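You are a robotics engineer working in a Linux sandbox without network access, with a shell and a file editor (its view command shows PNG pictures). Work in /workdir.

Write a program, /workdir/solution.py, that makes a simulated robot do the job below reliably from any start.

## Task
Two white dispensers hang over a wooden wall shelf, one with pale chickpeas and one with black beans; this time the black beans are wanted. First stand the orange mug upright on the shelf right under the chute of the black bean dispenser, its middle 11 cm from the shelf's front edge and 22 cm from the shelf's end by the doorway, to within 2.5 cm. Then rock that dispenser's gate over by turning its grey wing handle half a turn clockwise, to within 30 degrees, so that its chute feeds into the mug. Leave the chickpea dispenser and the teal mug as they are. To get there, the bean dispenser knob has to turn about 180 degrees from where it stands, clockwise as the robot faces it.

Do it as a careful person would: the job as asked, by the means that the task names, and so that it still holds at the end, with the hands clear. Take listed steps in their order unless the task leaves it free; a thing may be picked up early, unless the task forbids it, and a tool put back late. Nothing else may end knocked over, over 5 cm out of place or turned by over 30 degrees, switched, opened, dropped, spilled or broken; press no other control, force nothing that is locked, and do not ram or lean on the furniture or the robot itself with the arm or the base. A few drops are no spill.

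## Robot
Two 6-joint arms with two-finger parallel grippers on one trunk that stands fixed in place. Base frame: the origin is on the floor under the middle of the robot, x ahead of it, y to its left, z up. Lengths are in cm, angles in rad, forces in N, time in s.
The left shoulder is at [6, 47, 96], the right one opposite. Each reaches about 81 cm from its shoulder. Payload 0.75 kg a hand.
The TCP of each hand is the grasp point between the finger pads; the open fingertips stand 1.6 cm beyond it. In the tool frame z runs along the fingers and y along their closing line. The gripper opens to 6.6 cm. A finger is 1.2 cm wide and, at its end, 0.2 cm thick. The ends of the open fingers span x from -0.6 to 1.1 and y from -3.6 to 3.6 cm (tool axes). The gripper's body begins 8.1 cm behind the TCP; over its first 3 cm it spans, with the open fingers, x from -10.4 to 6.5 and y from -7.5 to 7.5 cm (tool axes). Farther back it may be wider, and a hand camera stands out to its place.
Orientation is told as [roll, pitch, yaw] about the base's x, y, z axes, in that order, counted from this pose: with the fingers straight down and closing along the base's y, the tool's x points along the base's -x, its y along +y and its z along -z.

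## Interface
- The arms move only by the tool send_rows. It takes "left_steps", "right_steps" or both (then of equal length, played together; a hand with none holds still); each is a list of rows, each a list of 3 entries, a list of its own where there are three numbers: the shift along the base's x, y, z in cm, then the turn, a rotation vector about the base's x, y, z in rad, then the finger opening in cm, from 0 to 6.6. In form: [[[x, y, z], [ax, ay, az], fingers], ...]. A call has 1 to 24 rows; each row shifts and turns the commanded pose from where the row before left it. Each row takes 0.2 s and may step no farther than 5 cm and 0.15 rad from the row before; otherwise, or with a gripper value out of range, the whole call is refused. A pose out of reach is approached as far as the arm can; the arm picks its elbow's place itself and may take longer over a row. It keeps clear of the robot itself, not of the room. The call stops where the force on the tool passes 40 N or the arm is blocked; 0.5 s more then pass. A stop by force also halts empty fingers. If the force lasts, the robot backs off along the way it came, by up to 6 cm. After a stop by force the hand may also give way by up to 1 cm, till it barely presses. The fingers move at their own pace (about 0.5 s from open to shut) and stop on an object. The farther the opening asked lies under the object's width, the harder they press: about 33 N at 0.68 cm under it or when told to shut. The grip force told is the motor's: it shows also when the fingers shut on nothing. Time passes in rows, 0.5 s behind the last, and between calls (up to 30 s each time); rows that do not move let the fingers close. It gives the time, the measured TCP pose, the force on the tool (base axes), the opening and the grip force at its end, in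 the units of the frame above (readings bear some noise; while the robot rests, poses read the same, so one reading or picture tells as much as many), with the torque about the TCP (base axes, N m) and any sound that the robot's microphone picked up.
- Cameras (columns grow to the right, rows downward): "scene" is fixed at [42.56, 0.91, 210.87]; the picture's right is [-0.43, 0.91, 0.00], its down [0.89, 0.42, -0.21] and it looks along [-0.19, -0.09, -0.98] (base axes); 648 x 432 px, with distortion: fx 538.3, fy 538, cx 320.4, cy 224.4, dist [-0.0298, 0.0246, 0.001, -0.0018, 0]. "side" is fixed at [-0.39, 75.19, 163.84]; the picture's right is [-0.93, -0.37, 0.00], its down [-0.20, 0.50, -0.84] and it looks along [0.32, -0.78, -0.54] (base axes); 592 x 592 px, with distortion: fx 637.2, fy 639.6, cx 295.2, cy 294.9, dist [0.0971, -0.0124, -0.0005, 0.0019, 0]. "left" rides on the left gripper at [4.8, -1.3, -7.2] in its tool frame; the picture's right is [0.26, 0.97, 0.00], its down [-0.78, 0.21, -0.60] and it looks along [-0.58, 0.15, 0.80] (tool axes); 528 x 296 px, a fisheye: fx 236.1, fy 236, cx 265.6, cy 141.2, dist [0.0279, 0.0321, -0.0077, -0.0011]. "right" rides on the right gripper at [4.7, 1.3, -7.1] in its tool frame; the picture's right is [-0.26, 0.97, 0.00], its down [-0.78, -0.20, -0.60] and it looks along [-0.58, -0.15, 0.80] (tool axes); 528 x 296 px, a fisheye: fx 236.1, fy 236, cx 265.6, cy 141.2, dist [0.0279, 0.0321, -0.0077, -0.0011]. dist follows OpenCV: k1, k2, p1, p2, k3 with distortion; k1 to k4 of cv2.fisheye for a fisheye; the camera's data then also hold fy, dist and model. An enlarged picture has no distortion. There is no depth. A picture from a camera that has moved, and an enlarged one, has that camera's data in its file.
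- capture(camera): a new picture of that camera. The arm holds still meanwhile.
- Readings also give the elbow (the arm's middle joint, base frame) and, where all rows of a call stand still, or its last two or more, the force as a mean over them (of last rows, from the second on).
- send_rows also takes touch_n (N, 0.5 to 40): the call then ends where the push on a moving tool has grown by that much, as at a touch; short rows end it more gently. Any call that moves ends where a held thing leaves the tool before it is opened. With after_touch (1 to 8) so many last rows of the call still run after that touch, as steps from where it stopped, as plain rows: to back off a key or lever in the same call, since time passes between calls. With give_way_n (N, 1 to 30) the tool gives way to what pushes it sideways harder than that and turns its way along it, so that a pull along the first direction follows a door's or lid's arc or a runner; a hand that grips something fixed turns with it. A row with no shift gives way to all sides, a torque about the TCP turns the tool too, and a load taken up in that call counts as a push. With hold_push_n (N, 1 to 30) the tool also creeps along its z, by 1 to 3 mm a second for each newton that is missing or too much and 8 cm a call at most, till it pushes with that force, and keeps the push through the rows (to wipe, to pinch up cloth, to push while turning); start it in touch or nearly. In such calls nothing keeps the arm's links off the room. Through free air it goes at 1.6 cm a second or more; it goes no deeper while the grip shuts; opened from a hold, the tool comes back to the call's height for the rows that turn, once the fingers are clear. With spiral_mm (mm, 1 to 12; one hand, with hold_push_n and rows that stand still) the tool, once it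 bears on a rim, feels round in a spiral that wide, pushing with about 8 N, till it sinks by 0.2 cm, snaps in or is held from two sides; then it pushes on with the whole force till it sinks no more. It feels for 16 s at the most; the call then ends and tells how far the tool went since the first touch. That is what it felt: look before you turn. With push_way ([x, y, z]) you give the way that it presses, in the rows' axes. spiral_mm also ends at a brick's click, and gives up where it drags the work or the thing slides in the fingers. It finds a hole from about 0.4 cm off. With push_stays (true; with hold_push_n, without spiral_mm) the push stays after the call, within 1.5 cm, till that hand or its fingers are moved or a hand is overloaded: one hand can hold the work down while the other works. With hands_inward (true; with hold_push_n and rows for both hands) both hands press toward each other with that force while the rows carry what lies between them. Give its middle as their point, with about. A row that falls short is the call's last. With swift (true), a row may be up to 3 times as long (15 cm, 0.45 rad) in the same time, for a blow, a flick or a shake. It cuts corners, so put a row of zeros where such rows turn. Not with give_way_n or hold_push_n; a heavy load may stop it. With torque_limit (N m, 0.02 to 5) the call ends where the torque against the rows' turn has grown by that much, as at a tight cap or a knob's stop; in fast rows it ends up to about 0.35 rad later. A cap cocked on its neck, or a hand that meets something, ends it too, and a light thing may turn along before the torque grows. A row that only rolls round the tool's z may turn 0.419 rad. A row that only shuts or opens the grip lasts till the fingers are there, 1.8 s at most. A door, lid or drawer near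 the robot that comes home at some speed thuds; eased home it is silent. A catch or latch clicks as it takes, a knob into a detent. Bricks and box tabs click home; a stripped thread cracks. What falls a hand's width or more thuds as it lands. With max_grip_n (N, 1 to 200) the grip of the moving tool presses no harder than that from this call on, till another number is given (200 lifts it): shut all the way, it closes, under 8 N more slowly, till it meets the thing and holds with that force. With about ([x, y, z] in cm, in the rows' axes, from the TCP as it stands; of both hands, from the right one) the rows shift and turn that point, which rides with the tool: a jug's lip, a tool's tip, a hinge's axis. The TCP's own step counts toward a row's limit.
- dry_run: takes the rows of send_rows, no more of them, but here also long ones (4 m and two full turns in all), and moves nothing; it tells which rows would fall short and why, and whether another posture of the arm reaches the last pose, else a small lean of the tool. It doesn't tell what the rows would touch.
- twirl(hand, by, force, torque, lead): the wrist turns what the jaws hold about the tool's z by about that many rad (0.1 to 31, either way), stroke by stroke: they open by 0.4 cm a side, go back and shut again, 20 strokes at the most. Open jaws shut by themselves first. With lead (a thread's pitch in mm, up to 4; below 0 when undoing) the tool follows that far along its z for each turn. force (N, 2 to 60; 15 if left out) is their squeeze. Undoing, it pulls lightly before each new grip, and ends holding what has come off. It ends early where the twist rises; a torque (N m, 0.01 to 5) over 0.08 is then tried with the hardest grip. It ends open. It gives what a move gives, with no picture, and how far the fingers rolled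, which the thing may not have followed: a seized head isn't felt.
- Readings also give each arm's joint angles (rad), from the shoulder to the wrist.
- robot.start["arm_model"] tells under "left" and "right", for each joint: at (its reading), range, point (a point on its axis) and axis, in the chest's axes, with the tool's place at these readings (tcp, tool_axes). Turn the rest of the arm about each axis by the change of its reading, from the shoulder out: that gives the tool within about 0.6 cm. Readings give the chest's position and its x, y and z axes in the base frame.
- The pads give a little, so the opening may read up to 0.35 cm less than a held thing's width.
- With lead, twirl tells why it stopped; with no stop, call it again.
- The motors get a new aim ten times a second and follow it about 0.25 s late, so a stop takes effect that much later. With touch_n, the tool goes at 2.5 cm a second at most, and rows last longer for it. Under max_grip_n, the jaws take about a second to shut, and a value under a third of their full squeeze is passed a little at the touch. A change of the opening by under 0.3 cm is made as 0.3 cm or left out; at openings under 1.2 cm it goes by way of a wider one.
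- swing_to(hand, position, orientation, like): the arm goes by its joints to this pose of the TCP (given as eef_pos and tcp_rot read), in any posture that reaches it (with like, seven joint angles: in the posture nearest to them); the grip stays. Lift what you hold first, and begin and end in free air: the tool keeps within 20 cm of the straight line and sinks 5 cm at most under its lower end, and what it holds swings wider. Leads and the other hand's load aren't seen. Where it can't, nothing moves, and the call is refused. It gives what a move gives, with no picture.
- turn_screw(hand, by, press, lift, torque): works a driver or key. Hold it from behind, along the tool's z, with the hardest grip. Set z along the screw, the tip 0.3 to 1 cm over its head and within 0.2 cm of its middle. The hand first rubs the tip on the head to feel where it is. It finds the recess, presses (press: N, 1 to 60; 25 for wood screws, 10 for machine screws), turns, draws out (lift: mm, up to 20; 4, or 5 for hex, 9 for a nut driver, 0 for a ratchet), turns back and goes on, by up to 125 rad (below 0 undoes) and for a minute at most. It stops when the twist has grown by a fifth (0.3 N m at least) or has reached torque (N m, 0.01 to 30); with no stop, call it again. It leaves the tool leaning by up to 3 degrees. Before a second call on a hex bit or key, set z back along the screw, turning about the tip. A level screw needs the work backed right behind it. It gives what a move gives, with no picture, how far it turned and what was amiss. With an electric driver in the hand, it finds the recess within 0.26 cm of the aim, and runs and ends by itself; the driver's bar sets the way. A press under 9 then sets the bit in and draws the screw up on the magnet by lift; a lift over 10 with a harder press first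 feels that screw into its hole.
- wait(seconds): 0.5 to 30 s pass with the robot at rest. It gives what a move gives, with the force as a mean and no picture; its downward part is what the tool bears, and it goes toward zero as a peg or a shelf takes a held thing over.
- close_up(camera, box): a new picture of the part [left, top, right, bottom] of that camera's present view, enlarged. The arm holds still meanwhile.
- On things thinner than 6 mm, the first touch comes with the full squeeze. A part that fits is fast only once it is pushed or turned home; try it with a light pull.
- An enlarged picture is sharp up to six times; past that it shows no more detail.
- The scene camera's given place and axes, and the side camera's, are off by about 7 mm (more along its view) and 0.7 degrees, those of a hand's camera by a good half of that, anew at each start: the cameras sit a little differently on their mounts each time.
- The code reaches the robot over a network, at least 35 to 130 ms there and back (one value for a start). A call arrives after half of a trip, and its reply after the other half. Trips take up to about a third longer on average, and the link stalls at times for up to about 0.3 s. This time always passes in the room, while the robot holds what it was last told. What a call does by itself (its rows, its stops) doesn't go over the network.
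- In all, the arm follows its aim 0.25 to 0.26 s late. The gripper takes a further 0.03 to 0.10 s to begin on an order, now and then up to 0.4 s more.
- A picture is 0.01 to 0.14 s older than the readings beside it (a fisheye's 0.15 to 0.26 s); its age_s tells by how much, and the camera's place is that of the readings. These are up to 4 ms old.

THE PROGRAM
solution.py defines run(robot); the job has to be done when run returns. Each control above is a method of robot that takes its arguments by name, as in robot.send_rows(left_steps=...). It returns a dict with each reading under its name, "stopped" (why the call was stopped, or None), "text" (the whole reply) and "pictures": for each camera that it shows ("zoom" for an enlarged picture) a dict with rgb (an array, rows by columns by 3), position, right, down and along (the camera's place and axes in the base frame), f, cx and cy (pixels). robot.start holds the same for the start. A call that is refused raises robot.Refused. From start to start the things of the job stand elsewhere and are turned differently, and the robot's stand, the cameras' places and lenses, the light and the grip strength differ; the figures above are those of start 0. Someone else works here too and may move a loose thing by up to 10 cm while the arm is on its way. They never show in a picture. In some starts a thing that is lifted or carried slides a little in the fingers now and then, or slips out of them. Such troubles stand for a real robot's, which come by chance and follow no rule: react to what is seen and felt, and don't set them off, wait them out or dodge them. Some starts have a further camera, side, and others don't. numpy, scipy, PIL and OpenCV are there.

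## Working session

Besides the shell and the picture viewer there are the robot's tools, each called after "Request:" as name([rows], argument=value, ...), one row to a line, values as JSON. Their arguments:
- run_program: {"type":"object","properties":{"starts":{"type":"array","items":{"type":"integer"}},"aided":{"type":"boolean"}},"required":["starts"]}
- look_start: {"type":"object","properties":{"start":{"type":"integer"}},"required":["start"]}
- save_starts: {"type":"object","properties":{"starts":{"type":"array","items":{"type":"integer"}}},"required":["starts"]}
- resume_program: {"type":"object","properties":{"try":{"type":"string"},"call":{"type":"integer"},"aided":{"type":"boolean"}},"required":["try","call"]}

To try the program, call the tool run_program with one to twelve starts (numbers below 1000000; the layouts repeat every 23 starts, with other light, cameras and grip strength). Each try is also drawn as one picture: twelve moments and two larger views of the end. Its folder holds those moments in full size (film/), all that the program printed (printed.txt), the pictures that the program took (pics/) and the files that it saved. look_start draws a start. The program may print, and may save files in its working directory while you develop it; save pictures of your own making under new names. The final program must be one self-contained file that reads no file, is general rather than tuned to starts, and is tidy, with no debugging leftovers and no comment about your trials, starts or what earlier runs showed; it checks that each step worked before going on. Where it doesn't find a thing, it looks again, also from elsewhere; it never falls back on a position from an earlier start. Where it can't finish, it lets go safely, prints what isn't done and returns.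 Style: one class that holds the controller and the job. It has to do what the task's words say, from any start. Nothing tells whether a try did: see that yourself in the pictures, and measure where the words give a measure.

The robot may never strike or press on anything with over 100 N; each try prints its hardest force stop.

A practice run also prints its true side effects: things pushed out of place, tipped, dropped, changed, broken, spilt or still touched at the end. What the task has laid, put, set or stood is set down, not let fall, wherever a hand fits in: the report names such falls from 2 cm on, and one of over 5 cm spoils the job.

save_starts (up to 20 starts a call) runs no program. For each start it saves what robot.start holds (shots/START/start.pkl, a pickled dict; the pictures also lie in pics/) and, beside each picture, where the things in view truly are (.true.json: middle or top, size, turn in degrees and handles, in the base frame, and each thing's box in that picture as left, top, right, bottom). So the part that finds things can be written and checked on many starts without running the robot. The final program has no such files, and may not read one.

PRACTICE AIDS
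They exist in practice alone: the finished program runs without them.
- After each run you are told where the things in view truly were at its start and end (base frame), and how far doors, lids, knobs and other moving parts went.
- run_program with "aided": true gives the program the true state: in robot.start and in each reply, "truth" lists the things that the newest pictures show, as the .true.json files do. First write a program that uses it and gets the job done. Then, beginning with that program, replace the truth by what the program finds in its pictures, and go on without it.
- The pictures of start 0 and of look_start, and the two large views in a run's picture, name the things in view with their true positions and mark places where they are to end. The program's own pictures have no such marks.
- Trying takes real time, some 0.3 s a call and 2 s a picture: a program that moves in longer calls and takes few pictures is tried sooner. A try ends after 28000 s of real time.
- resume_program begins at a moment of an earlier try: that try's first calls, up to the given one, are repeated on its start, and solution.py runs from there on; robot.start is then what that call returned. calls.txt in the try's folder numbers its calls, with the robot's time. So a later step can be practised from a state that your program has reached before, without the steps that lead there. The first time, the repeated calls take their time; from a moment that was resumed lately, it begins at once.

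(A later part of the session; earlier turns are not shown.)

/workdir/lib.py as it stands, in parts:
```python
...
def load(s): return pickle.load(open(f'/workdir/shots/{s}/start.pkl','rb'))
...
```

View /workdir/runs/028_start206/film.png

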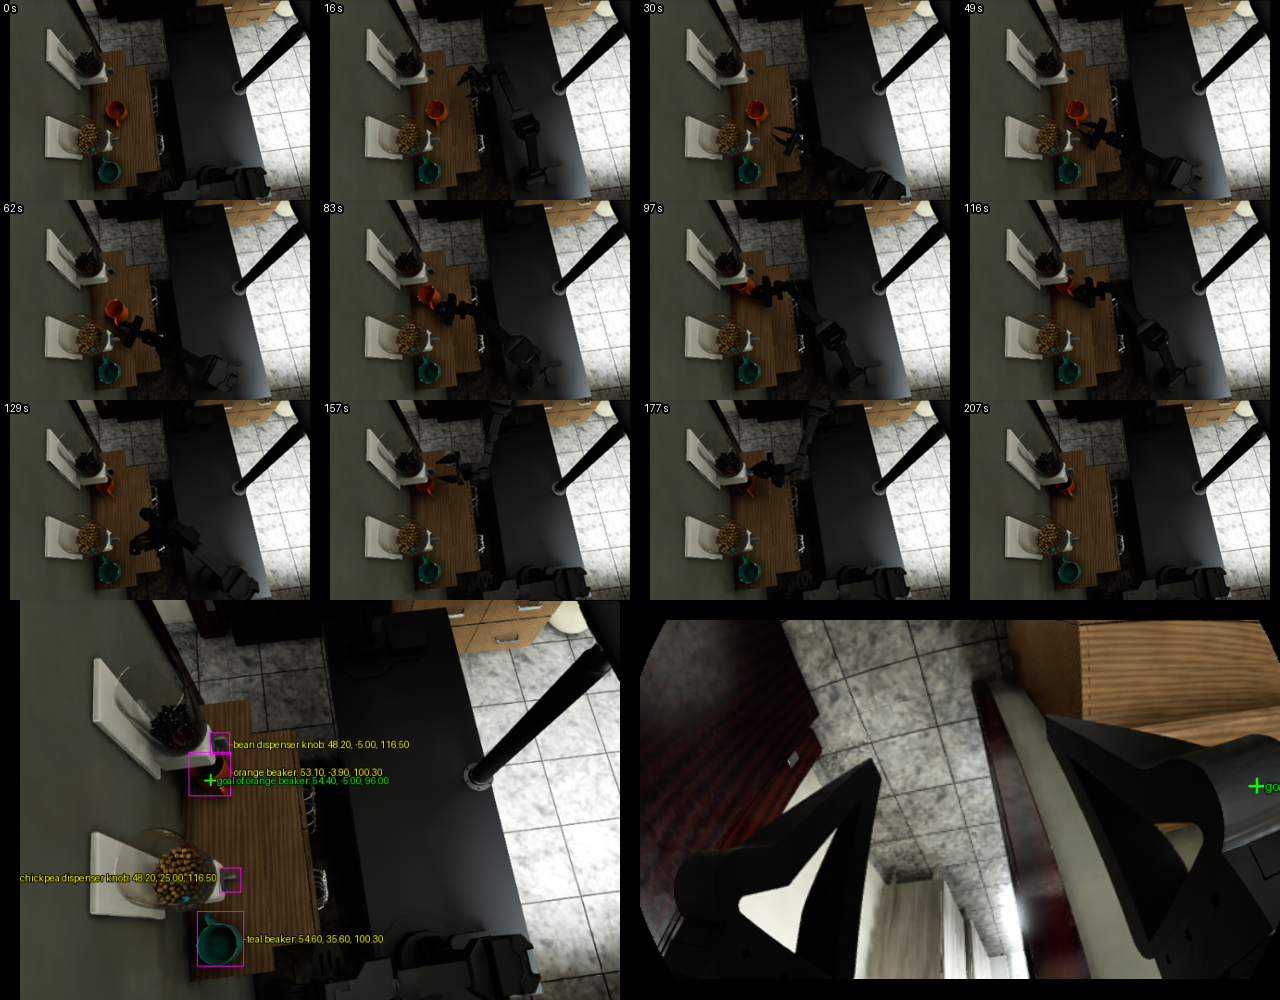

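```bash
cd /workdir && python - <<'EOF'
import pickle,numpy as np
np.set_printoptions(precision=3,suppress=True,linewidth=200)
for r in ('028_start202','028_start17'):
    M=pickle.load(open(f'runs/{r}/moves.pkl','rb'))
    i=next(k for k in range(1,len(M)) if M[k-1][5]==0 and M[k][5]>0)
    print(r)
    for q,e,l,pl,q2,o,t in M[i-8:i+9]: print(f'{t:.0f} {o}',q,'want',e-q,'got',q2-q)
EOF
grep -A0 -E 'rows end|wing w' runs/028_start202/log.txt | head -0; python - <<'EOF'
import pickle
st=pickle.load(open('/workdir/shots/0/start.pkl','rb'));print([j['range'] for j in st['arm_model']['left']['joints']] if 'joints' in st['arm_model']['left'] else st['arm_model']['left'])
EOF
```

```text
028_start202
80 0 [ 1.126  0.614  0.85  -0.756  1.295 -1.957] want [-0.002 -0.     0.017  0.003 -0.006  0.002] got [ 0.    -0.001  0.031  0.006 -0.016  0.009]
82 0 [ 1.126  0.613  0.881 -0.75   1.279 -1.948] want [ 0.006 -0.001 -0.01  -0.014  0.033  0.023] got [ 0.007  0.    -0.017 -0.02   0.04   0.018]
84 0 [ 1.133  0.613  0.864 -0.77   1.319 -1.93 ] want [ 0.    -0.003  0.028 -0.004 -0.019  0.018] got [ 0.001 -0.002  0.037 -0.007 -0.024  0.021]
86 0 [ 1.134  0.611  0.901 -0.777  1.295 -1.909] want [ 0.    -0.002  0.026 -0.005 -0.018  0.017] got [ 0.    -0.012  0.028 -0.008 -0.017  0.015]
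87 0 [ 1.134  0.599  0.929 -0.785  1.278 -1.894] want [ 0.    -0.001  0.021 -0.004 -0.015  0.014] got [ 0.004 -0.007  0.015 -0.007 -0.013  0.013]
89 0 [ 1.138  0.592  0.944 -0.792  1.265 -1.881] want [ 0.    -0.001  0.021 -0.004 -0.015  0.015] got [ 0.002 -0.009  0.023 -0.009 -0.021  0.015]
91 0 [ 1.14   0.583  0.967 -0.801  1.244 -1.866] want [ 0.    -0.     0.017 -0.004 -0.012  0.012] got [ 0.    -0.009  0.016 -0.007 -0.01   0.012]
92 0 [ 1.14   0.574  0.983 -0.808  1.234 -1.854] want [ 0.    -0.     0.019 -0.005 -0.014  0.014] got [ 0.001 -0.007  0.019 -0.009 -0.016  0.016]
96 3.4 [ 1.141  0.567  1.002 -0.815  1.216 -1.836] want [ 0.     0.     0.023 -0.006 -0.016  0.017] got [-0.003 -0.003  0.019 -0.007 -0.01   0.005]
98 3.4 [ 1.138  0.564  1.021 -0.822  1.206 -1.831] want [ 0.     0.001  0.015 -0.004 -0.011  0.012] got [ 0.    -0.004  0.007 -0.004 -0.007  0.007]
100 3.4 [ 1.138  0.56   1.028 -0.826  1.199 -1.824] want [ 0.     0.001  0.017 -0.005 -0.012  0.013] got [ 0.    -0.008  0.021 -0.01  -0.021  0.014]
101 3.4 [ 1.138  0.552  1.049 -0.836  1.178 -1.81 ] want [ 0.     0.001  0.014 -0.004 -0.01   0.011] got [ 0.    -0.009  0.017 -0.005 -0.016  0.007]
103 3.4 [ 1.138  0.543  1.066 -0.841  1.162 -1.803] want [ 0.     0.001  0.014 -0.005 -0.011  0.012] got [ 0.    -0.005  0.011 -0.007 -0.01   0.009]
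104 3.4 [ 1.138  0.538  1.077 -0.848  1.152 -1.794] want [ 0.     0.001  0.014 -0.005 -0.011  0.012] got [ 0.    -0.006  0.012 -0.009 -0.011  0.003]
106 3.4 [ 1.138  0.532  1.089 -0.857  1.141 -1.791] want [ 0.02  -0.024  0.008  0.     0.026  0.002] got [0.016 0.    0.037 0.026 0.021 0.033]
109 3.4 [ 1.154  0.532  1.126 -0.831  1.162 -1.758] want [ 0.025 -0.047 -0.025 -0.026  0.032 -0.03 ] got [ 0.021 -0.001 -0.035 -0.028  0.041 -0.027]
111 3.4 [ 1.175  0.531  1.091 -0.859  1.203 -1.785] want [ 0.024 -0.067  0.012  0.002  0.02  -0.003] got [ 0.026 -0.06   0.012  0.006  0.024 -0.011]
028_start17
114 0 [ 0.977  0.663  0.777 -0.646  1.281 -2.199] want [ 0.012 -0.005  0.009 -0.002  0.009  0.006] got [ 0.013 -0.015  0.024  0.     0.002  0.009]
116 0 [ 0.99   0.648  0.801 -0.646  1.283 -2.19 ] want [ 0.01   0.01  -0.015 -0.006  0.013  0.006] got [ 0.012  0.017 -0.021 -0.003  0.019  0.001]
118 0 [ 1.002  0.665  0.78  -0.649  1.302 -2.189] want [ 0.    -0.004  0.031 -0.005 -0.021  0.018] got [ 0.002 -0.011  0.037 -0.011 -0.019  0.023]
120 0 [ 1.004  0.654  0.817 -0.66   1.283 -2.166] want [ 0.    -0.003  0.029 -0.006 -0.02   0.017] got [ 0.001 -0.006  0.026 -0.003 -0.019  0.012]
122 0 [ 1.005  0.648  0.843 -0.663  1.264 -2.154] want [ 0.    -0.001  0.013 -0.003 -0.009  0.008] got [ 0.    -0.006  0.007 -0.004 -0.011  0.005]
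123 0 [ 1.005  0.642  0.85  -0.667  1.253 -2.149] want [ 0.    -0.002  0.022 -0.005 -0.015  0.013] got [ 0.002 -0.012  0.028 -0.012 -0.017  0.016]
125 0 [ 1.007  0.63   0.878 -0.679  1.236 -2.133] want [ 0.    -0.001  0.018 -0.004 -0.013  0.011] got [ 0.002 -0.005  0.012 -0.002 -0.011  0.007]
126 0 [ 1.009  0.625  0.89  -0.681  1.225 -2.126] want [ 0.    -0.001  0.015 -0.004 -0.011  0.01 ] got [ 0.    -0.007  0.016 -0.003 -0.014  0.007]
129 3.4 [ 1.009  0.618  0.909 -0.684  1.21  -2.114] want [ 0.    -0.001  0.023 -0.006 -0.017  0.016] got [-0.002 -0.005  0.028 -0.018 -0.021  0.016]
131 3.4 [ 1.007  0.613  0.937 -0.702  1.189 -2.098] want [ 0.    -0.     0.008 -0.002 -0.006  0.006] got [ 0.002 -0.006  0.011 -0.003 -0.006  0.005]
133 3.4 [ 1.009  0.607  0.948 -0.705  1.183 -2.093] want [ 0.    -0.     0.008 -0.002 -0.006  0.006] got [ 0.     0.     0.003 -0.004 -0.003  0.002]
134 3.4 [ 1.009  0.607  0.951 -0.709  1.18  -2.091] want [ 0.    -0.     0.007 -0.002 -0.005  0.005] got [ 0.    -0.001  0.004 -0.001 -0.005  0.004]
136 3.4 [ 1.009  0.606  0.955 -0.71   1.175 -2.087] want [ 0.018 -0.027  0.013 -0.002  0.022  0.004] got [ 0.014 -0.013  0.028  0.008  0.015  0.014]
138 3.4 [ 1.023  0.593  0.983 -0.702  1.19  -2.073] want [ 0.022 -0.04  -0.005 -0.012  0.032 -0.007] got [ 0.024 -0.017 -0.02  -0.007  0.044 -0.011]
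140 3.4 [ 1.047  0.576  0.963 -0.709  1.234 -2.084] want [ 0.017 -0.047  0.021 -0.006  0.013  0.007] got [ 0.016 -0.042  0.016 -0.007  0.016  0.005]
142 3.4 [ 1.063  0.534  0.979 -0.716  1.25  -2.079] want [ 0.02  -0.027  0.008 -0.001  0.024  0.003] got [ 0.024 -0.01  -0.009  0.     0.038 -0.001]
144 3.4 [ 1.087  0.524  0.97  -0.716  1.288 -2.08 ] want [-0.004 -0.017  0.017 -0.001 -0.014  0.004] got [-0.005 -0.03   0.034 -0.001 -0.024  0.005]
{'at': [0.00209, -0.33545, 0.0, 1.58424, -0.00157, 1.90066, 0.00209], 'range': [[-3.05433, 3.05433], [-1.81514, 1.22173], [0.0, 0.0], [0.03491, 3.10669], [-3.05433, 3.05433], [-1.8326, 2.19911], [-3.05433, 3.05433]], 'point': [[6.0, 47.0, -4.81], [6.0, 47.0, 0.0], [6.0, 47.0, 0.0], [1.75, 47.01, 30.29], [20.72, 46.97, 36.62], [30.21, 46.95, 39.78], [30.12, 46.97, 29.31]], 'axis': [[0.0, 0.0, -1.0], [0.002, 1.0, 0.0], [0.0, 0.0, 0.0], [0.002, 1.0, 0.0], [-0.9486, 0.0019, -0.3164], [0.0015, 1.0, 0.0014], [0.008, -0.0014, 1.0]], 'slides': [False, False, False, False, False, False, False], 'tcp': [30.06, 46.98, 19.81], 'tool_axes': [[-1.0, -0.0014, 0.0072], [-0.0014, 1.0, 0.0014], [-0.0072, 0.0014, -1.0]]}
```

```bash
cd /workdir && wc -l main.py && sed -n 1,420p main.py
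```

```text
1191 main.py
"""Stands the orange mug under the black bean dispenser, then turns that dispenser's wing handle.

The arms' readings are centimetres and degrees off, so each picture is fitted with a model of the
shelf, the mugs and the fingers. One estimate holds their places together with the errors of the
cameras and the arms. The mug is brought to the chute in as many grips as the tight room demands.

Lengths are in cm. Poses are 4 x 4 matrices, most of them in the shelf's frame: its origin is on the
shelf under the bean chute, x points into the wall, y to the left and z up.
"""
import itertools
from collections import Counter, namedtuple
from contextlib import suppress
from functools import lru_cache
from types import SimpleNamespace

import cv2
import numpy as np
from numpy.linalg import inv, norm
from scipy.ndimage import map_coordinates
from scipy.spatial.transform import Rotation

X, Y, Z = np.eye(3)
DOWN = np.diag([-1.0, 1.0, -1.0])                # the tool's axes with the fingers straight down

# The arms
SIDE = {'right': 1, 'left': -1}
UPPER_ARM, FOREARM, HAND, CRANK = 30.594, 30.0, 20.0, 0.1964
FLANGE = np.array([Z, Y, -X])
LOW = np.array([-3.05, -1.81, 0.33, -3.05, -1.83, -3.05])
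HIGH = np.array([3.05, 1.22, 3.1, 3.05, 2.19, 3.05])
OPEN = 6.6

# The job
MUGS = ('orange', 'teal')
SHELF_HEIGHT = 96.0
SPACING = 30.0                                   # from the bean dispenser to the chickpea dispenser
GOAL = 0.3 * X
HANDLE = np.array([(x, 0, 4.59 + z) for x, z in (            # the middle line of a mug's handle
    (4.3, -2.46), (5.8, -2.46), (6.65, -2.23), (7.27, -1.61), (7.5, -0.76),
    (7.5, 0.76), (7.27, 1.61), (6.65, 2.23), (5.8, 2.46), (4.3, 2.46))])
BULGE = 1.9                                      # how far its handle draws a mug's middle off its axis
WING = np.array([-7.6, 0, 20.5])                 # where the wing handle is gripped, on its axis
LIFT = 1.5                                       # the mug is carried this high
ROOM = 3.0                                       # clearance that counts as safe for the hand
FRONT = -6.0                                     # a mug this far forward still stands well on the shelf
STEP = np.radians(15)                            # the planner's unit of angle
TURN_ENOUGH = np.radians(165)
ROUNDS = 20

# What is estimated, with its spread before any picture. The shelf: position and yaw. A mug: x, y and
# its handle's direction. A camera: shift and turn on its mount. An arm: the joints' offsets and the
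# tool's shift. Sway: the part of the tool's error that changes with the posture.
FIXED_CAMERA = [0.5, 0.5, 0.8, 0.01, 0.01, 0.01]
HAND_CAMERA = [0.3, 0.3, 0.45, 0.006, 0.006, 0.006]
ARM = [0.02, 0.015, 0.018, 0.035, 0.05, 0.04, 0.15, 0.15, 0.6]
SWAY = [0.25, 0.3, 0.15, 0.011, 0.011, 0.008]
PRIOR = dict(shelf=[2.5, 2.5, 0.3, 0.07], orange=[1.2, 1.2, 0.2], teal=[1.2, 1.2, 0.2],
             scene=FIXED_CAMERA, side=FIXED_CAMERA, left=HAND_CAMERA, right=HAND_CAMERA,
             left_arm=ARM, right_arm=ARM, left_sway=SWAY, right_sway=SWAY)
SLOT = {name: slice(end - len(PRIOR[name]), end)
        for name, end in zip(PRIOR, itertools.accumulate(map(len, PRIOR.values())))}

WHITE, DARK, WOOD, ORANGE, TEAL = range(5)
COLOUR = {'orange': ORANGE, 'teal': TEAL}
Part = namedtuple('Part', 'colour cloud fitted')     # a convex piece; if not fitted, it only hides others
Edges = namedtuple('Edges', 'pixels normals colour slope depth first')

# Ways to hold the mug. The gripped point lies `bearing` steps round the mug from the hand's azimuth, and
# the fingers stop `short` of it. A stage is one grip and carry; start and end are (x, y, hand's azimuth).
Hold = namedtuple('Hold', 'by_handle bearing radius height pitch roll short opening risk')
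Stage = namedtuple('Stage', 'cost hand branch hold start end')
HOLDS = [Hold(False, bearing, 4.3, height, np.radians(pitch), np.radians(roll), 0, 3.4, risk)
         for bearing in (6, -6)
         for pitch, roll, height, risk in ((15, 180, 7.8, 0.1), (30, 180, 8.0, 0.1), (45, 180, 8.2, 0.1),
                                           (58, 180, 8.4, 3), (20, 0, 7.8, 0.1), (58, 0, 8.7, 3))]
HOLDS += [Hold(True, 12 + skew, 7.5, height, np.radians(pitch), np.radians(roll), max(short, 0.07 * abs(skew)),
               max(2.6, 4.2 - 0.4 * abs(skew)), risk + 0.012 * skew ** 2)
          for skew in range(-6, 7)
          for pitch, roll, height, short, risk in ((55, 180, 4.7, 0, 0), (70, 180, 4.7, 0, 0), (88, 180, 4.7, 1.0, 3),
                                                   (62, 0, 4.7, 0, 0.1), (77, 0, 5.3, 1.0, 3))]


# ---------------------------------------------------------------- Poses

def unit(vectors):
    return vectors / np.maximum(norm(vectors, axis=-1, keepdims=True), 1e-9)


def wrapped(angle):
    return (angle + np.pi) % (2 * np.pi) - np.pi


def heading(angle):
    return np.stack([np.cos(angle), np.sin(angle), np.zeros_like(angle)], -1)


def grid(*axes):
    return np.array(np.meshgrid(*axes, indexing='ij'), float).reshape(len(axes), -1).T


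def spin(axis, angle):
    cross, angle = np.cross(np.eye(3), axis), np.asarray(angle)[..., None, None]
    return np.eye(3) + np.sin(angle) * cross + (1 - np.cos(angle)) * cross @ cross


def rigid(rotation=np.eye(3), position=(0, 0, 0)):
    pose = np.zeros(np.broadcast_shapes(np.shape(rotation)[:-2], np.shape(position)[:-1]) + (4, 4))
    pose[..., :3, :3], pose[..., :3, 3], pose[..., 3, 3] = rotation, position, 1
    return pose


def nudge(six):
    """The pose of a shift and a rotation vector."""
    return rigid(cv2.Rodrigues(six[3:])[0], six[:3])


def difference(start, end):
    """The shift and the rotation vector that lead from one pose to another."""
    return (end - start)[:3, 3], Rotation.from_matrix(end[:3, :3] @ start[:3, :3].T).as_rotvec()


def between(start, end, share):
    shift, twist = difference(start, end)
    return rigid(cv2.Rodrigues(share * twist)[0] @ start[:3, :3], start[:3, 3] + share * shift)


def apply(pose, points):
    offset = pose[:3, 3] if pose.ndim == 2 else pose[..., None, :3, 3]
    return points @ np.swapaxes(pose[..., :3, :3], -1, -2) + offset


def aim(position, azimuth, pitch, roll):
    """A tool pose. Pitch 0 points the fingers down; at roll 0 the camera is underneath, at pi on top."""
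    return rigid(spin(Z, azimuth) @ spin(Y, -pitch) @ DOWN @ spin(Z, roll), position)


def drawn_back(pose, distance):
    return pose @ rigid(position=-np.multiply.outer(distance, Z))


def holding(hold, spot, azimuth):
    """The tool's pose for this hold on a mug whose foot is at the spot."""
    point = spot + hold.radius * heading(azimuth + hold.bearing * STEP) + hold.height * Z
    return drawn_back(aim(point, azimuth, hold.pitch, hold.roll), hold.short)


def about_wing(angle):
    """The motion that turns the wing handle clockwise by the angle."""
    return rigid(position=WING) @ rigid(spin(X, angle)) @ rigid(position=-WING)


# ---------------------------------------------------------------- Kinematics, in the base frame

def shoulder(hand):
    return np.array([6, -47 * SIDE[hand], 96])


def joints_of(reading, hand):
    """The six joint angles that move."""
    return np.delete(reading[hand + '_joint angles'], 2)


def forward(hand, joints):
    """The elbow, the wrist and the tool's pose."""
    side = SIDE[hand]
    q = np.moveaxis(joints * [side, 1, 1, side, 1, side], -1, 0)
    waist = spin(Z, q[0])
    forearm = waist @ spin(Y, q[1] + q[2] - np.pi / 2)
    elbow = shoulder(hand) + UPPER_ARM * (waist @ spin(Y, q[1] + CRANK))[..., 2]
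    wrist = elbow + FOREARM * forearm[..., 0]
    axes = forearm @ spin(X, q[3]) @ spin(Y, q[4]) @ spin(X, q[5]) @ FLANGE
    return elbow, wrist, rigid(axes, wrist + HAND * axes[..., 2])


def tool_pose(hand, joints):
    return forward(hand, joints)[2]


def inverse(hand, pose):
    """The joint angles for a tool pose, once for each of the wrist's two branches."""
    side = SIDE[hand]
    reach = pose[..., :3, 3] - HAND * pose[..., :3, 2] - shoulder(hand)
    span = norm(reach, axis=-1)
    waist, rise = np.arctan2(reach[..., 1], reach[..., 0]), np.arcsin(reach[..., 2] / span)

    def corner(near, far):
        return np.arccos(np.clip((near ** 2 + span ** 2 - far ** 2) / (2 * near * span), -1, 1))

    upper, fore = rise + corner(UPPER_ARM, FOREARM), rise - corner(FOREARM, UPPER_ARM)
    m = spin(Y, fore) @ spin(Z, -waist) @ pose[..., :3, :3] @ FLANGE.T
    return np.array([np.stack([side * waist, np.pi / 2 - upper - CRANK, upper - fore + CRANK,
                               side * np.arctan2(k * m[..., 1, 0], -k * m[..., 2, 0]),
                               k * np.arccos(np.clip(m[..., 0, 0], -1, 1)),
                               side * np.arctan2(k * m[..., 0, 1], k * m[..., 0, 2])], -1) for k in (1, -1)])


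def usable(joints, slack=0.1):
    """Whether a posture keeps away from the joints' limits and from a straight wrist."""
    within = ((joints > LOW + slack) & (joints < HIGH - slack)).all(-1)
    return within & (np.abs(joints[..., 4]) > 0.15 + min(slack, 0))


def stretch(joints):
    """The planner's cost of a nearly straight elbow, at which the joints' friction reads as a high force."""
    return 2 * np.maximum(0.95 - joints[..., 2], 0)


# ---------------------------------------------------------------- Shapes

def rounded(core, radius):
    ball = unit(grid(*[range(-2, 3)] * 3)) if radius else np.zeros((1, 3))
    return (np.array(core, float)[:, None] + radius * np.unique(ball.round(6), axis=0)).reshape(-1, 3)


def block(x, y, z, edge=0):
    return rounded(grid(*[(low + edge, high - edge) for low, high in (x, y, z)]), edge)


def drum(*rings):
    """A body of revolution through rings of (radius, height)."""
    return np.vstack([radius * heading(np.radians(np.arange(0, 360, 10))) + z * Z for radius, z in rings])


@lru_cache
def shelf_parts():
    """The board and the cabinet below it, then each dispenser's plate, body, chute, disc, wing and filling."""
    parts = [Part(WOOD, block((-11.1, 8.85), (-22, 50), (-2, 0)), True),
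             Part(WOOD, block((-24, 9), (-21, 45), (-90, -19)), False)]
    for y, filling in ((0, DARK), (SPACING, WOOD)):
        parts += [Part(colour, cloud + y * Y, fitted) for colour, cloud, fitted in (
            (WHITE, block((7.85, 9), (-5.95, 5.95), (17.95, 45.8), 0.5), True),
            (WHITE, block((-4.5, 8.1), (-4.04, 4.04), (16.95, 24.1), 1.3), True),
            (WHITE, drum((2.0, 14.5), (2.1, 17)), True),
            (DARK, drum((2.4, -4.5), (2.4, -5.15))[:, ::-1] + 20.5 * Z, True),
            (DARK, block((-7.9, -5), (-0.55, 0.55), (17.75, 23.25), 0.35), False),
            (filling, drum((2.5, 24.3), (5.6, 28), (5.6, 30)), False))]
    return parts


@lru_cache
def mug_parts(mug):
    """The body, then the pieces of the handle, which points along x."""
    clouds = [drum((4.05, 0), (4.35, 0.4), (4.52, 8.5))] + [rounded(ends, 0.66) for ends in zip(HANDLE, HANDLE[1:])]
    return [Part(COLOUR[mug], cloud, True) for cloud in clouds]


def finger_parts(opening):
    """The tips and the roots of both fingers, in the tool's frame."""
    knuckle = grid([-1.43, 1.62], [0.39, 1.82], [-2])
    tip = np.vstack([grid([-0.09, 0.81], [0.02, 0.28], [1.68]), knuckle])
    root = np.vstack([knuckle, block((-2.2, 2.6), (0.6, 4.2), (-7, -4.3))])
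    return [Part(DARK, (cloud + opening / 2 * Y) * [1, side, 1], fitted)
            for cloud, fitted in ((tip, True), (root, False)) for side in (1, -1)]


def hand_balls(opening):
    """Centres and radii of balls that stand for the fingers, the gripper, its camera and the wrist."""
    y, across = opening / 2, np.linspace(-7.8, 7.8, 7)
    points = np.vstack([grid([-0.35, 0.85], [-y - 0.2, y + 0.2], [1.6]), grid([-1.5, 1.8], [-y - 1.7, y + 1.7], [-2]),
                        grid([-2.9, 0, 2.9], [-y - 3.2, 0, y + 3.2], [-5.6]),
                        grid([-1.8, 1.8], across, [-8]), grid([-2.8, 2.8], across, [-10.4]),
                        *(grid([x], [-2.1, 2.1], [z])
                          for x, z in ((-6.3, -11.5), (-10.3, -9.9), (-11.4, -12.5), (-7.2, -14.5)))])
    balls = np.array([(5.3, 1.4, -8.7, 1.3), (5.3, -1.4, -8.7, 1.3),
                      (0, 0, -13, 3.6), (0, 0, -16.5, 4), (0, 0, -20, 4)])
    return np.vstack([points, balls[:, :3]]), np.r_[np.zeros(len(points)), balls[:, 3]]


def to_box(points, *sides):
    beyond = np.abs(points - np.mean(sides, 1)) - np.ptp(sides, 1) / 2
    return norm(np.maximum(beyond, 0), axis=-1) + np.minimum(beyond.max(-1), 0)


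def to_drum(points, centre, radius, heights):
    off_axis = np.hypot(points[..., 0] - centre[0], points[..., 1] - centre[1])
    return to_box(np.stack([off_axis, points[..., 2]], -1), (-radius, radius), heights)


def to_furniture(points):
    """Distance to the shelf, the cabinet, the wall, the door frame and the dispensers."""
    nearer = points - np.where(points[..., 1:2] > SPACING / 2, SPACING * Y, 0)
    return np.min([to_box(points, (-11.1, 9), (-22, 50), (-2, 0)), to_box(points, (-28, 9), (-21, 45), (-90, -19)),
                   to_box(points, (8.8, 25), (-40, 200), (-90, 200)), to_box(points, (6, 25), (-41, -31), (-90, 200)),
                   to_box(nearer, (-3.5, 8), (-3, 3), (18, 23.1)) - 1, to_box(nearer, (7.8, 9), (-6, 6), (18, 46)),
                   to_box(nearer, (-7.9, -4.5), (-0.6, 0.6), (17.7, 23.3)),
                   to_box(nearer, (-5.2, -4.5), (-2, 2), (18.5, 22.5)),
                   to_drum(nearer, (0, 0), 2.1, (14.5, 18)), to_drum(nearer, (0.4, 0), 6.3, (26, 45))], 0)


def tightness(room):
    """The planner's cost of passing with this much room to spare."""
    return np.where(room > 0.5, 0.6 * np.maximum(ROOM - room, 0) ** 2, np.inf)


def landmarks():
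    """Colours, and pairs of points about the shelf of which the first shows more of that colour."""
    pairs = []
    for y, side in itertools.product((0, SPACING), (-1, 1)):
        pairs += [(WHITE, (8, y + 4 * side, z), (9, y + 9 * side, z)) for z in (32, 38, 44)]
        pairs += [(WHITE, (8, y + 3 * side, 44), (9, y + 3 * side, 52))]
    for x, y in ((0, 0), (2.5, 0), (-2.5, 0), (0, 2.5), (0, -2.5)):
        beans, chickpeas = (x, y, 27.5), (x, SPACING + y, 27.5)
        pairs += [(DARK, beans, other) for other in (chickpeas, (9, 4 * y + 5 * x, 50), (-7, y - 12, 0))]
        pairs += [(WOOD, chickpeas, (9, 15 + y, 27.5))]
    pairs += [(WOOD, (x, y, 0), (9, y, 9)) for x in (-8, 3) for y in (-18, -10, 8, 15, 22, 40, 46)]
    pairs += [(WOOD, (x, y, 0), (x, beyond, 0)) for x in (-8, -2, 4) for y, beyond in ((-19, -26), (47, 54))]
    colours, inner, outer = zip(*pairs)
    return np.array(colours), np.array([inner, outer], float)


# ---------------------------------------------------------------- Pictures

def make_view(name, picture, reading):
    """A picture with one map for each colour. A hand camera's pose is kept in the tool's frame."""
    axes = Rotation.from_matrix(np.array([picture[key] for key in ('right', 'down', 'along')], float).T)
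    red, green, blue = cv2.split(cv2.GaussianBlur(picture['rgb'].astype(np.float32), (0, 0), 0.6))
    light, redness = np.log((red + green + blue) / 3 + 20) / 0.22, (red - green) / (red + green + 15)
    maps = (light, -light, (red - blue) / (red + blue + 20) / 0.1,
            1.5 * np.tanh((redness - 0.26) / 0.15), 1.5 * np.tanh((-redness - 0.12) / 0.2))
    view = SimpleNamespace(name=name, picture=picture, pose=rigid(axes.as_matrix(), picture['position']),
                           maps=np.array([cv2.GaussianBlur(one, (0, 0), 0.8) for one in maps]),
                           hidden=np.zeros(red.shape, bool))
    if name in SIDE:
        view.joints, view.opening = joints_of(reading, name), reading[name + '_grip_width']
        view.pose = inv(tool_pose(name, view.joints)) @ view.pose
    return view


def project(view, points):
    """The pixels of points in the camera's frame."""
    picture, (x, y, z) = view.picture, np.moveaxis(points, -1, 0)
    k = picture.get('dist')
    if picture.get('model') == 'fisheye':
        angle = np.arctan2(np.hypot(x, y), z)
        s = np.minimum(angle, 1.5) ** 2
        scale = angle * (1 + s * (k[0] + s * (k[1] + s * (k[2] + s * k[3])))) / np.maximum(np.hypot(x, y), 1e-9)
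        x, y = x * scale, y * scale
    else:
        x, y = x / np.maximum(z, 1), y / np.maximum(z, 1)
        if k is not None:
            s = np.minimum(x * x + y * y, 1)
            scale = 1 + s * (k[0] + s * (k[1] + s * k[4]))
            x, y = (x * scale + 2 * k[2] * x * y + k[3] * (s + 2 * x * x),
                    y * scale + 2 * k[3] * x * y + k[2] * (s + 2 * y * y))
    return np.stack([picture['f'] * x + picture['cx'], picture.get('fy', picture['f']) * y + picture['cy']], -1)


def sample(view, colour, pixels, smooth=False):
    """How much of the colour the pixels show; NaN where they can't be seen."""
    height, width = view.hidden.shape
    column, row = np.moveaxis(np.rint(pixels).astype(int), -1, 0)
    inside = (column >= 0) & (column < width) & (row >= 0) & (row < height)
    column, row = column.clip(0, width - 1), row.clip(0, height - 1)
    if smooth:
        value = map_coordinates(view.maps, [colour + 0 * row, pixels[..., 1], pixels[..., 0]], order=1, mode='nearest')
    else:
        value = view.maps[colour, row, column]
    return np.where(inside & ~view.hidden[row, column], value, np.nan)


def tinted(view, mug, points):
    """Up to 1 where points in the camera's frame show the mug's colour, down to -1 where not, 0 where unseen."""
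    return np.nan_to_num(np.tanh(2 * sample(view, COLOUR[mug], project(view, points))))


def resample(points, ruler, spacing):
    """Points along a line, evenly spaced as measured on a second line."""
    length = np.r_[0, np.cumsum(norm(np.diff(ruler, axis=0), axis=1))]
    marks = np.linspace(0, length[-1], int(length[-1] / spacing) + 8)
    return np.stack([np.interp(marks, length, column) for column in points.T], -1)


def contour(view, cloud, pose):
    """The outline of a convex cloud: points on it, their pixels and the outward normals there."""
    eye = inv(pose)[:3, 3]
    ahead = unit(np.clip(eye, cloud.min(0), cloud.max(0)) - eye)
    if not ahead.any():
        return None
    across, rays = unit(np.cross(ahead, [0.48, 0.6, 0.64])), cloud - eye
    flat = rays @ np.array([across, np.cross(ahead, across)]).T / (rays @ ahead)[:, None]
    loop = cloud[cv2.convexHull(flat.astype(np.float32), returnPoints=False)[:, 0]]
    loop = np.vstack([loop, loop[:1]])
    dense = resample(loop, loop, 0.1)
    points = resample(dense, unit(dense - eye) * view.picture['f'], 3)[:-1]
    pixels = project(view, apply(pose, points))
    tangents = unit(np.roll(pixels, -1, 0) - np.roll(pixels, 1, 0))
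    return points, pixels, tangents[:, ::-1] * [1, -1]


def silhouette(view, parts, pose):
    """Which pixels the parts cover, with a small margin."""
    mask = np.zeros(view.hidden.shape, np.uint8)
    for line in filter(None, (contour(view, part.cloud, pose) for part in parts)):
        cv2.fillPoly(mask, [np.rint(line[1].clip(-4000, 4000)).astype(np.int32)], 1)
    return cv2.dilate(mask, np.ones((5, 5), np.uint8)) > 0


class BeanJob:
    """The estimate of the scene, the planner, the arm controller and the job itself.

    A step that goes wrong raises RuntimeError; the job then looks afresh and plans anew.
    """

    def __init__(self, robot):
        self.robot, self.reading = robot, robot.start
        self.rng = np.random.default_rng(0)
        self.covariance = np.diag(np.concatenate(list(PRIOR.values())) ** 2)
        self.state = np.zeros(len(self.covariance))
        self.placed, self.oriented = set(), set()    # mugs whose place, and whose handle, is known
        self.sightings = Counter()                   # surveys that have calibrated each arm
        self.failures = Counter()                    # of each hold, and of each hand's search for the mug
        self.hand, self.opening = None, OPEN         # the hand at work
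        self.lead = np.zeros(6)                      # how far its joints' commands are ahead, within their play
        self.turned = 0.0                            # of the wing handle
        self.home = {hand: joints_of(robot.start, hand) for hand in SIDE}
        self.fixed = [name for name in ('scene', 'side') if name in robot.start['pictures']]
        self.lens = {hand: self.masked(make_view(hand, robot.start['pictures'][hand], robot.start)) for hand in SIDE}

    # ------------------------------------------------------------ The estimate
```

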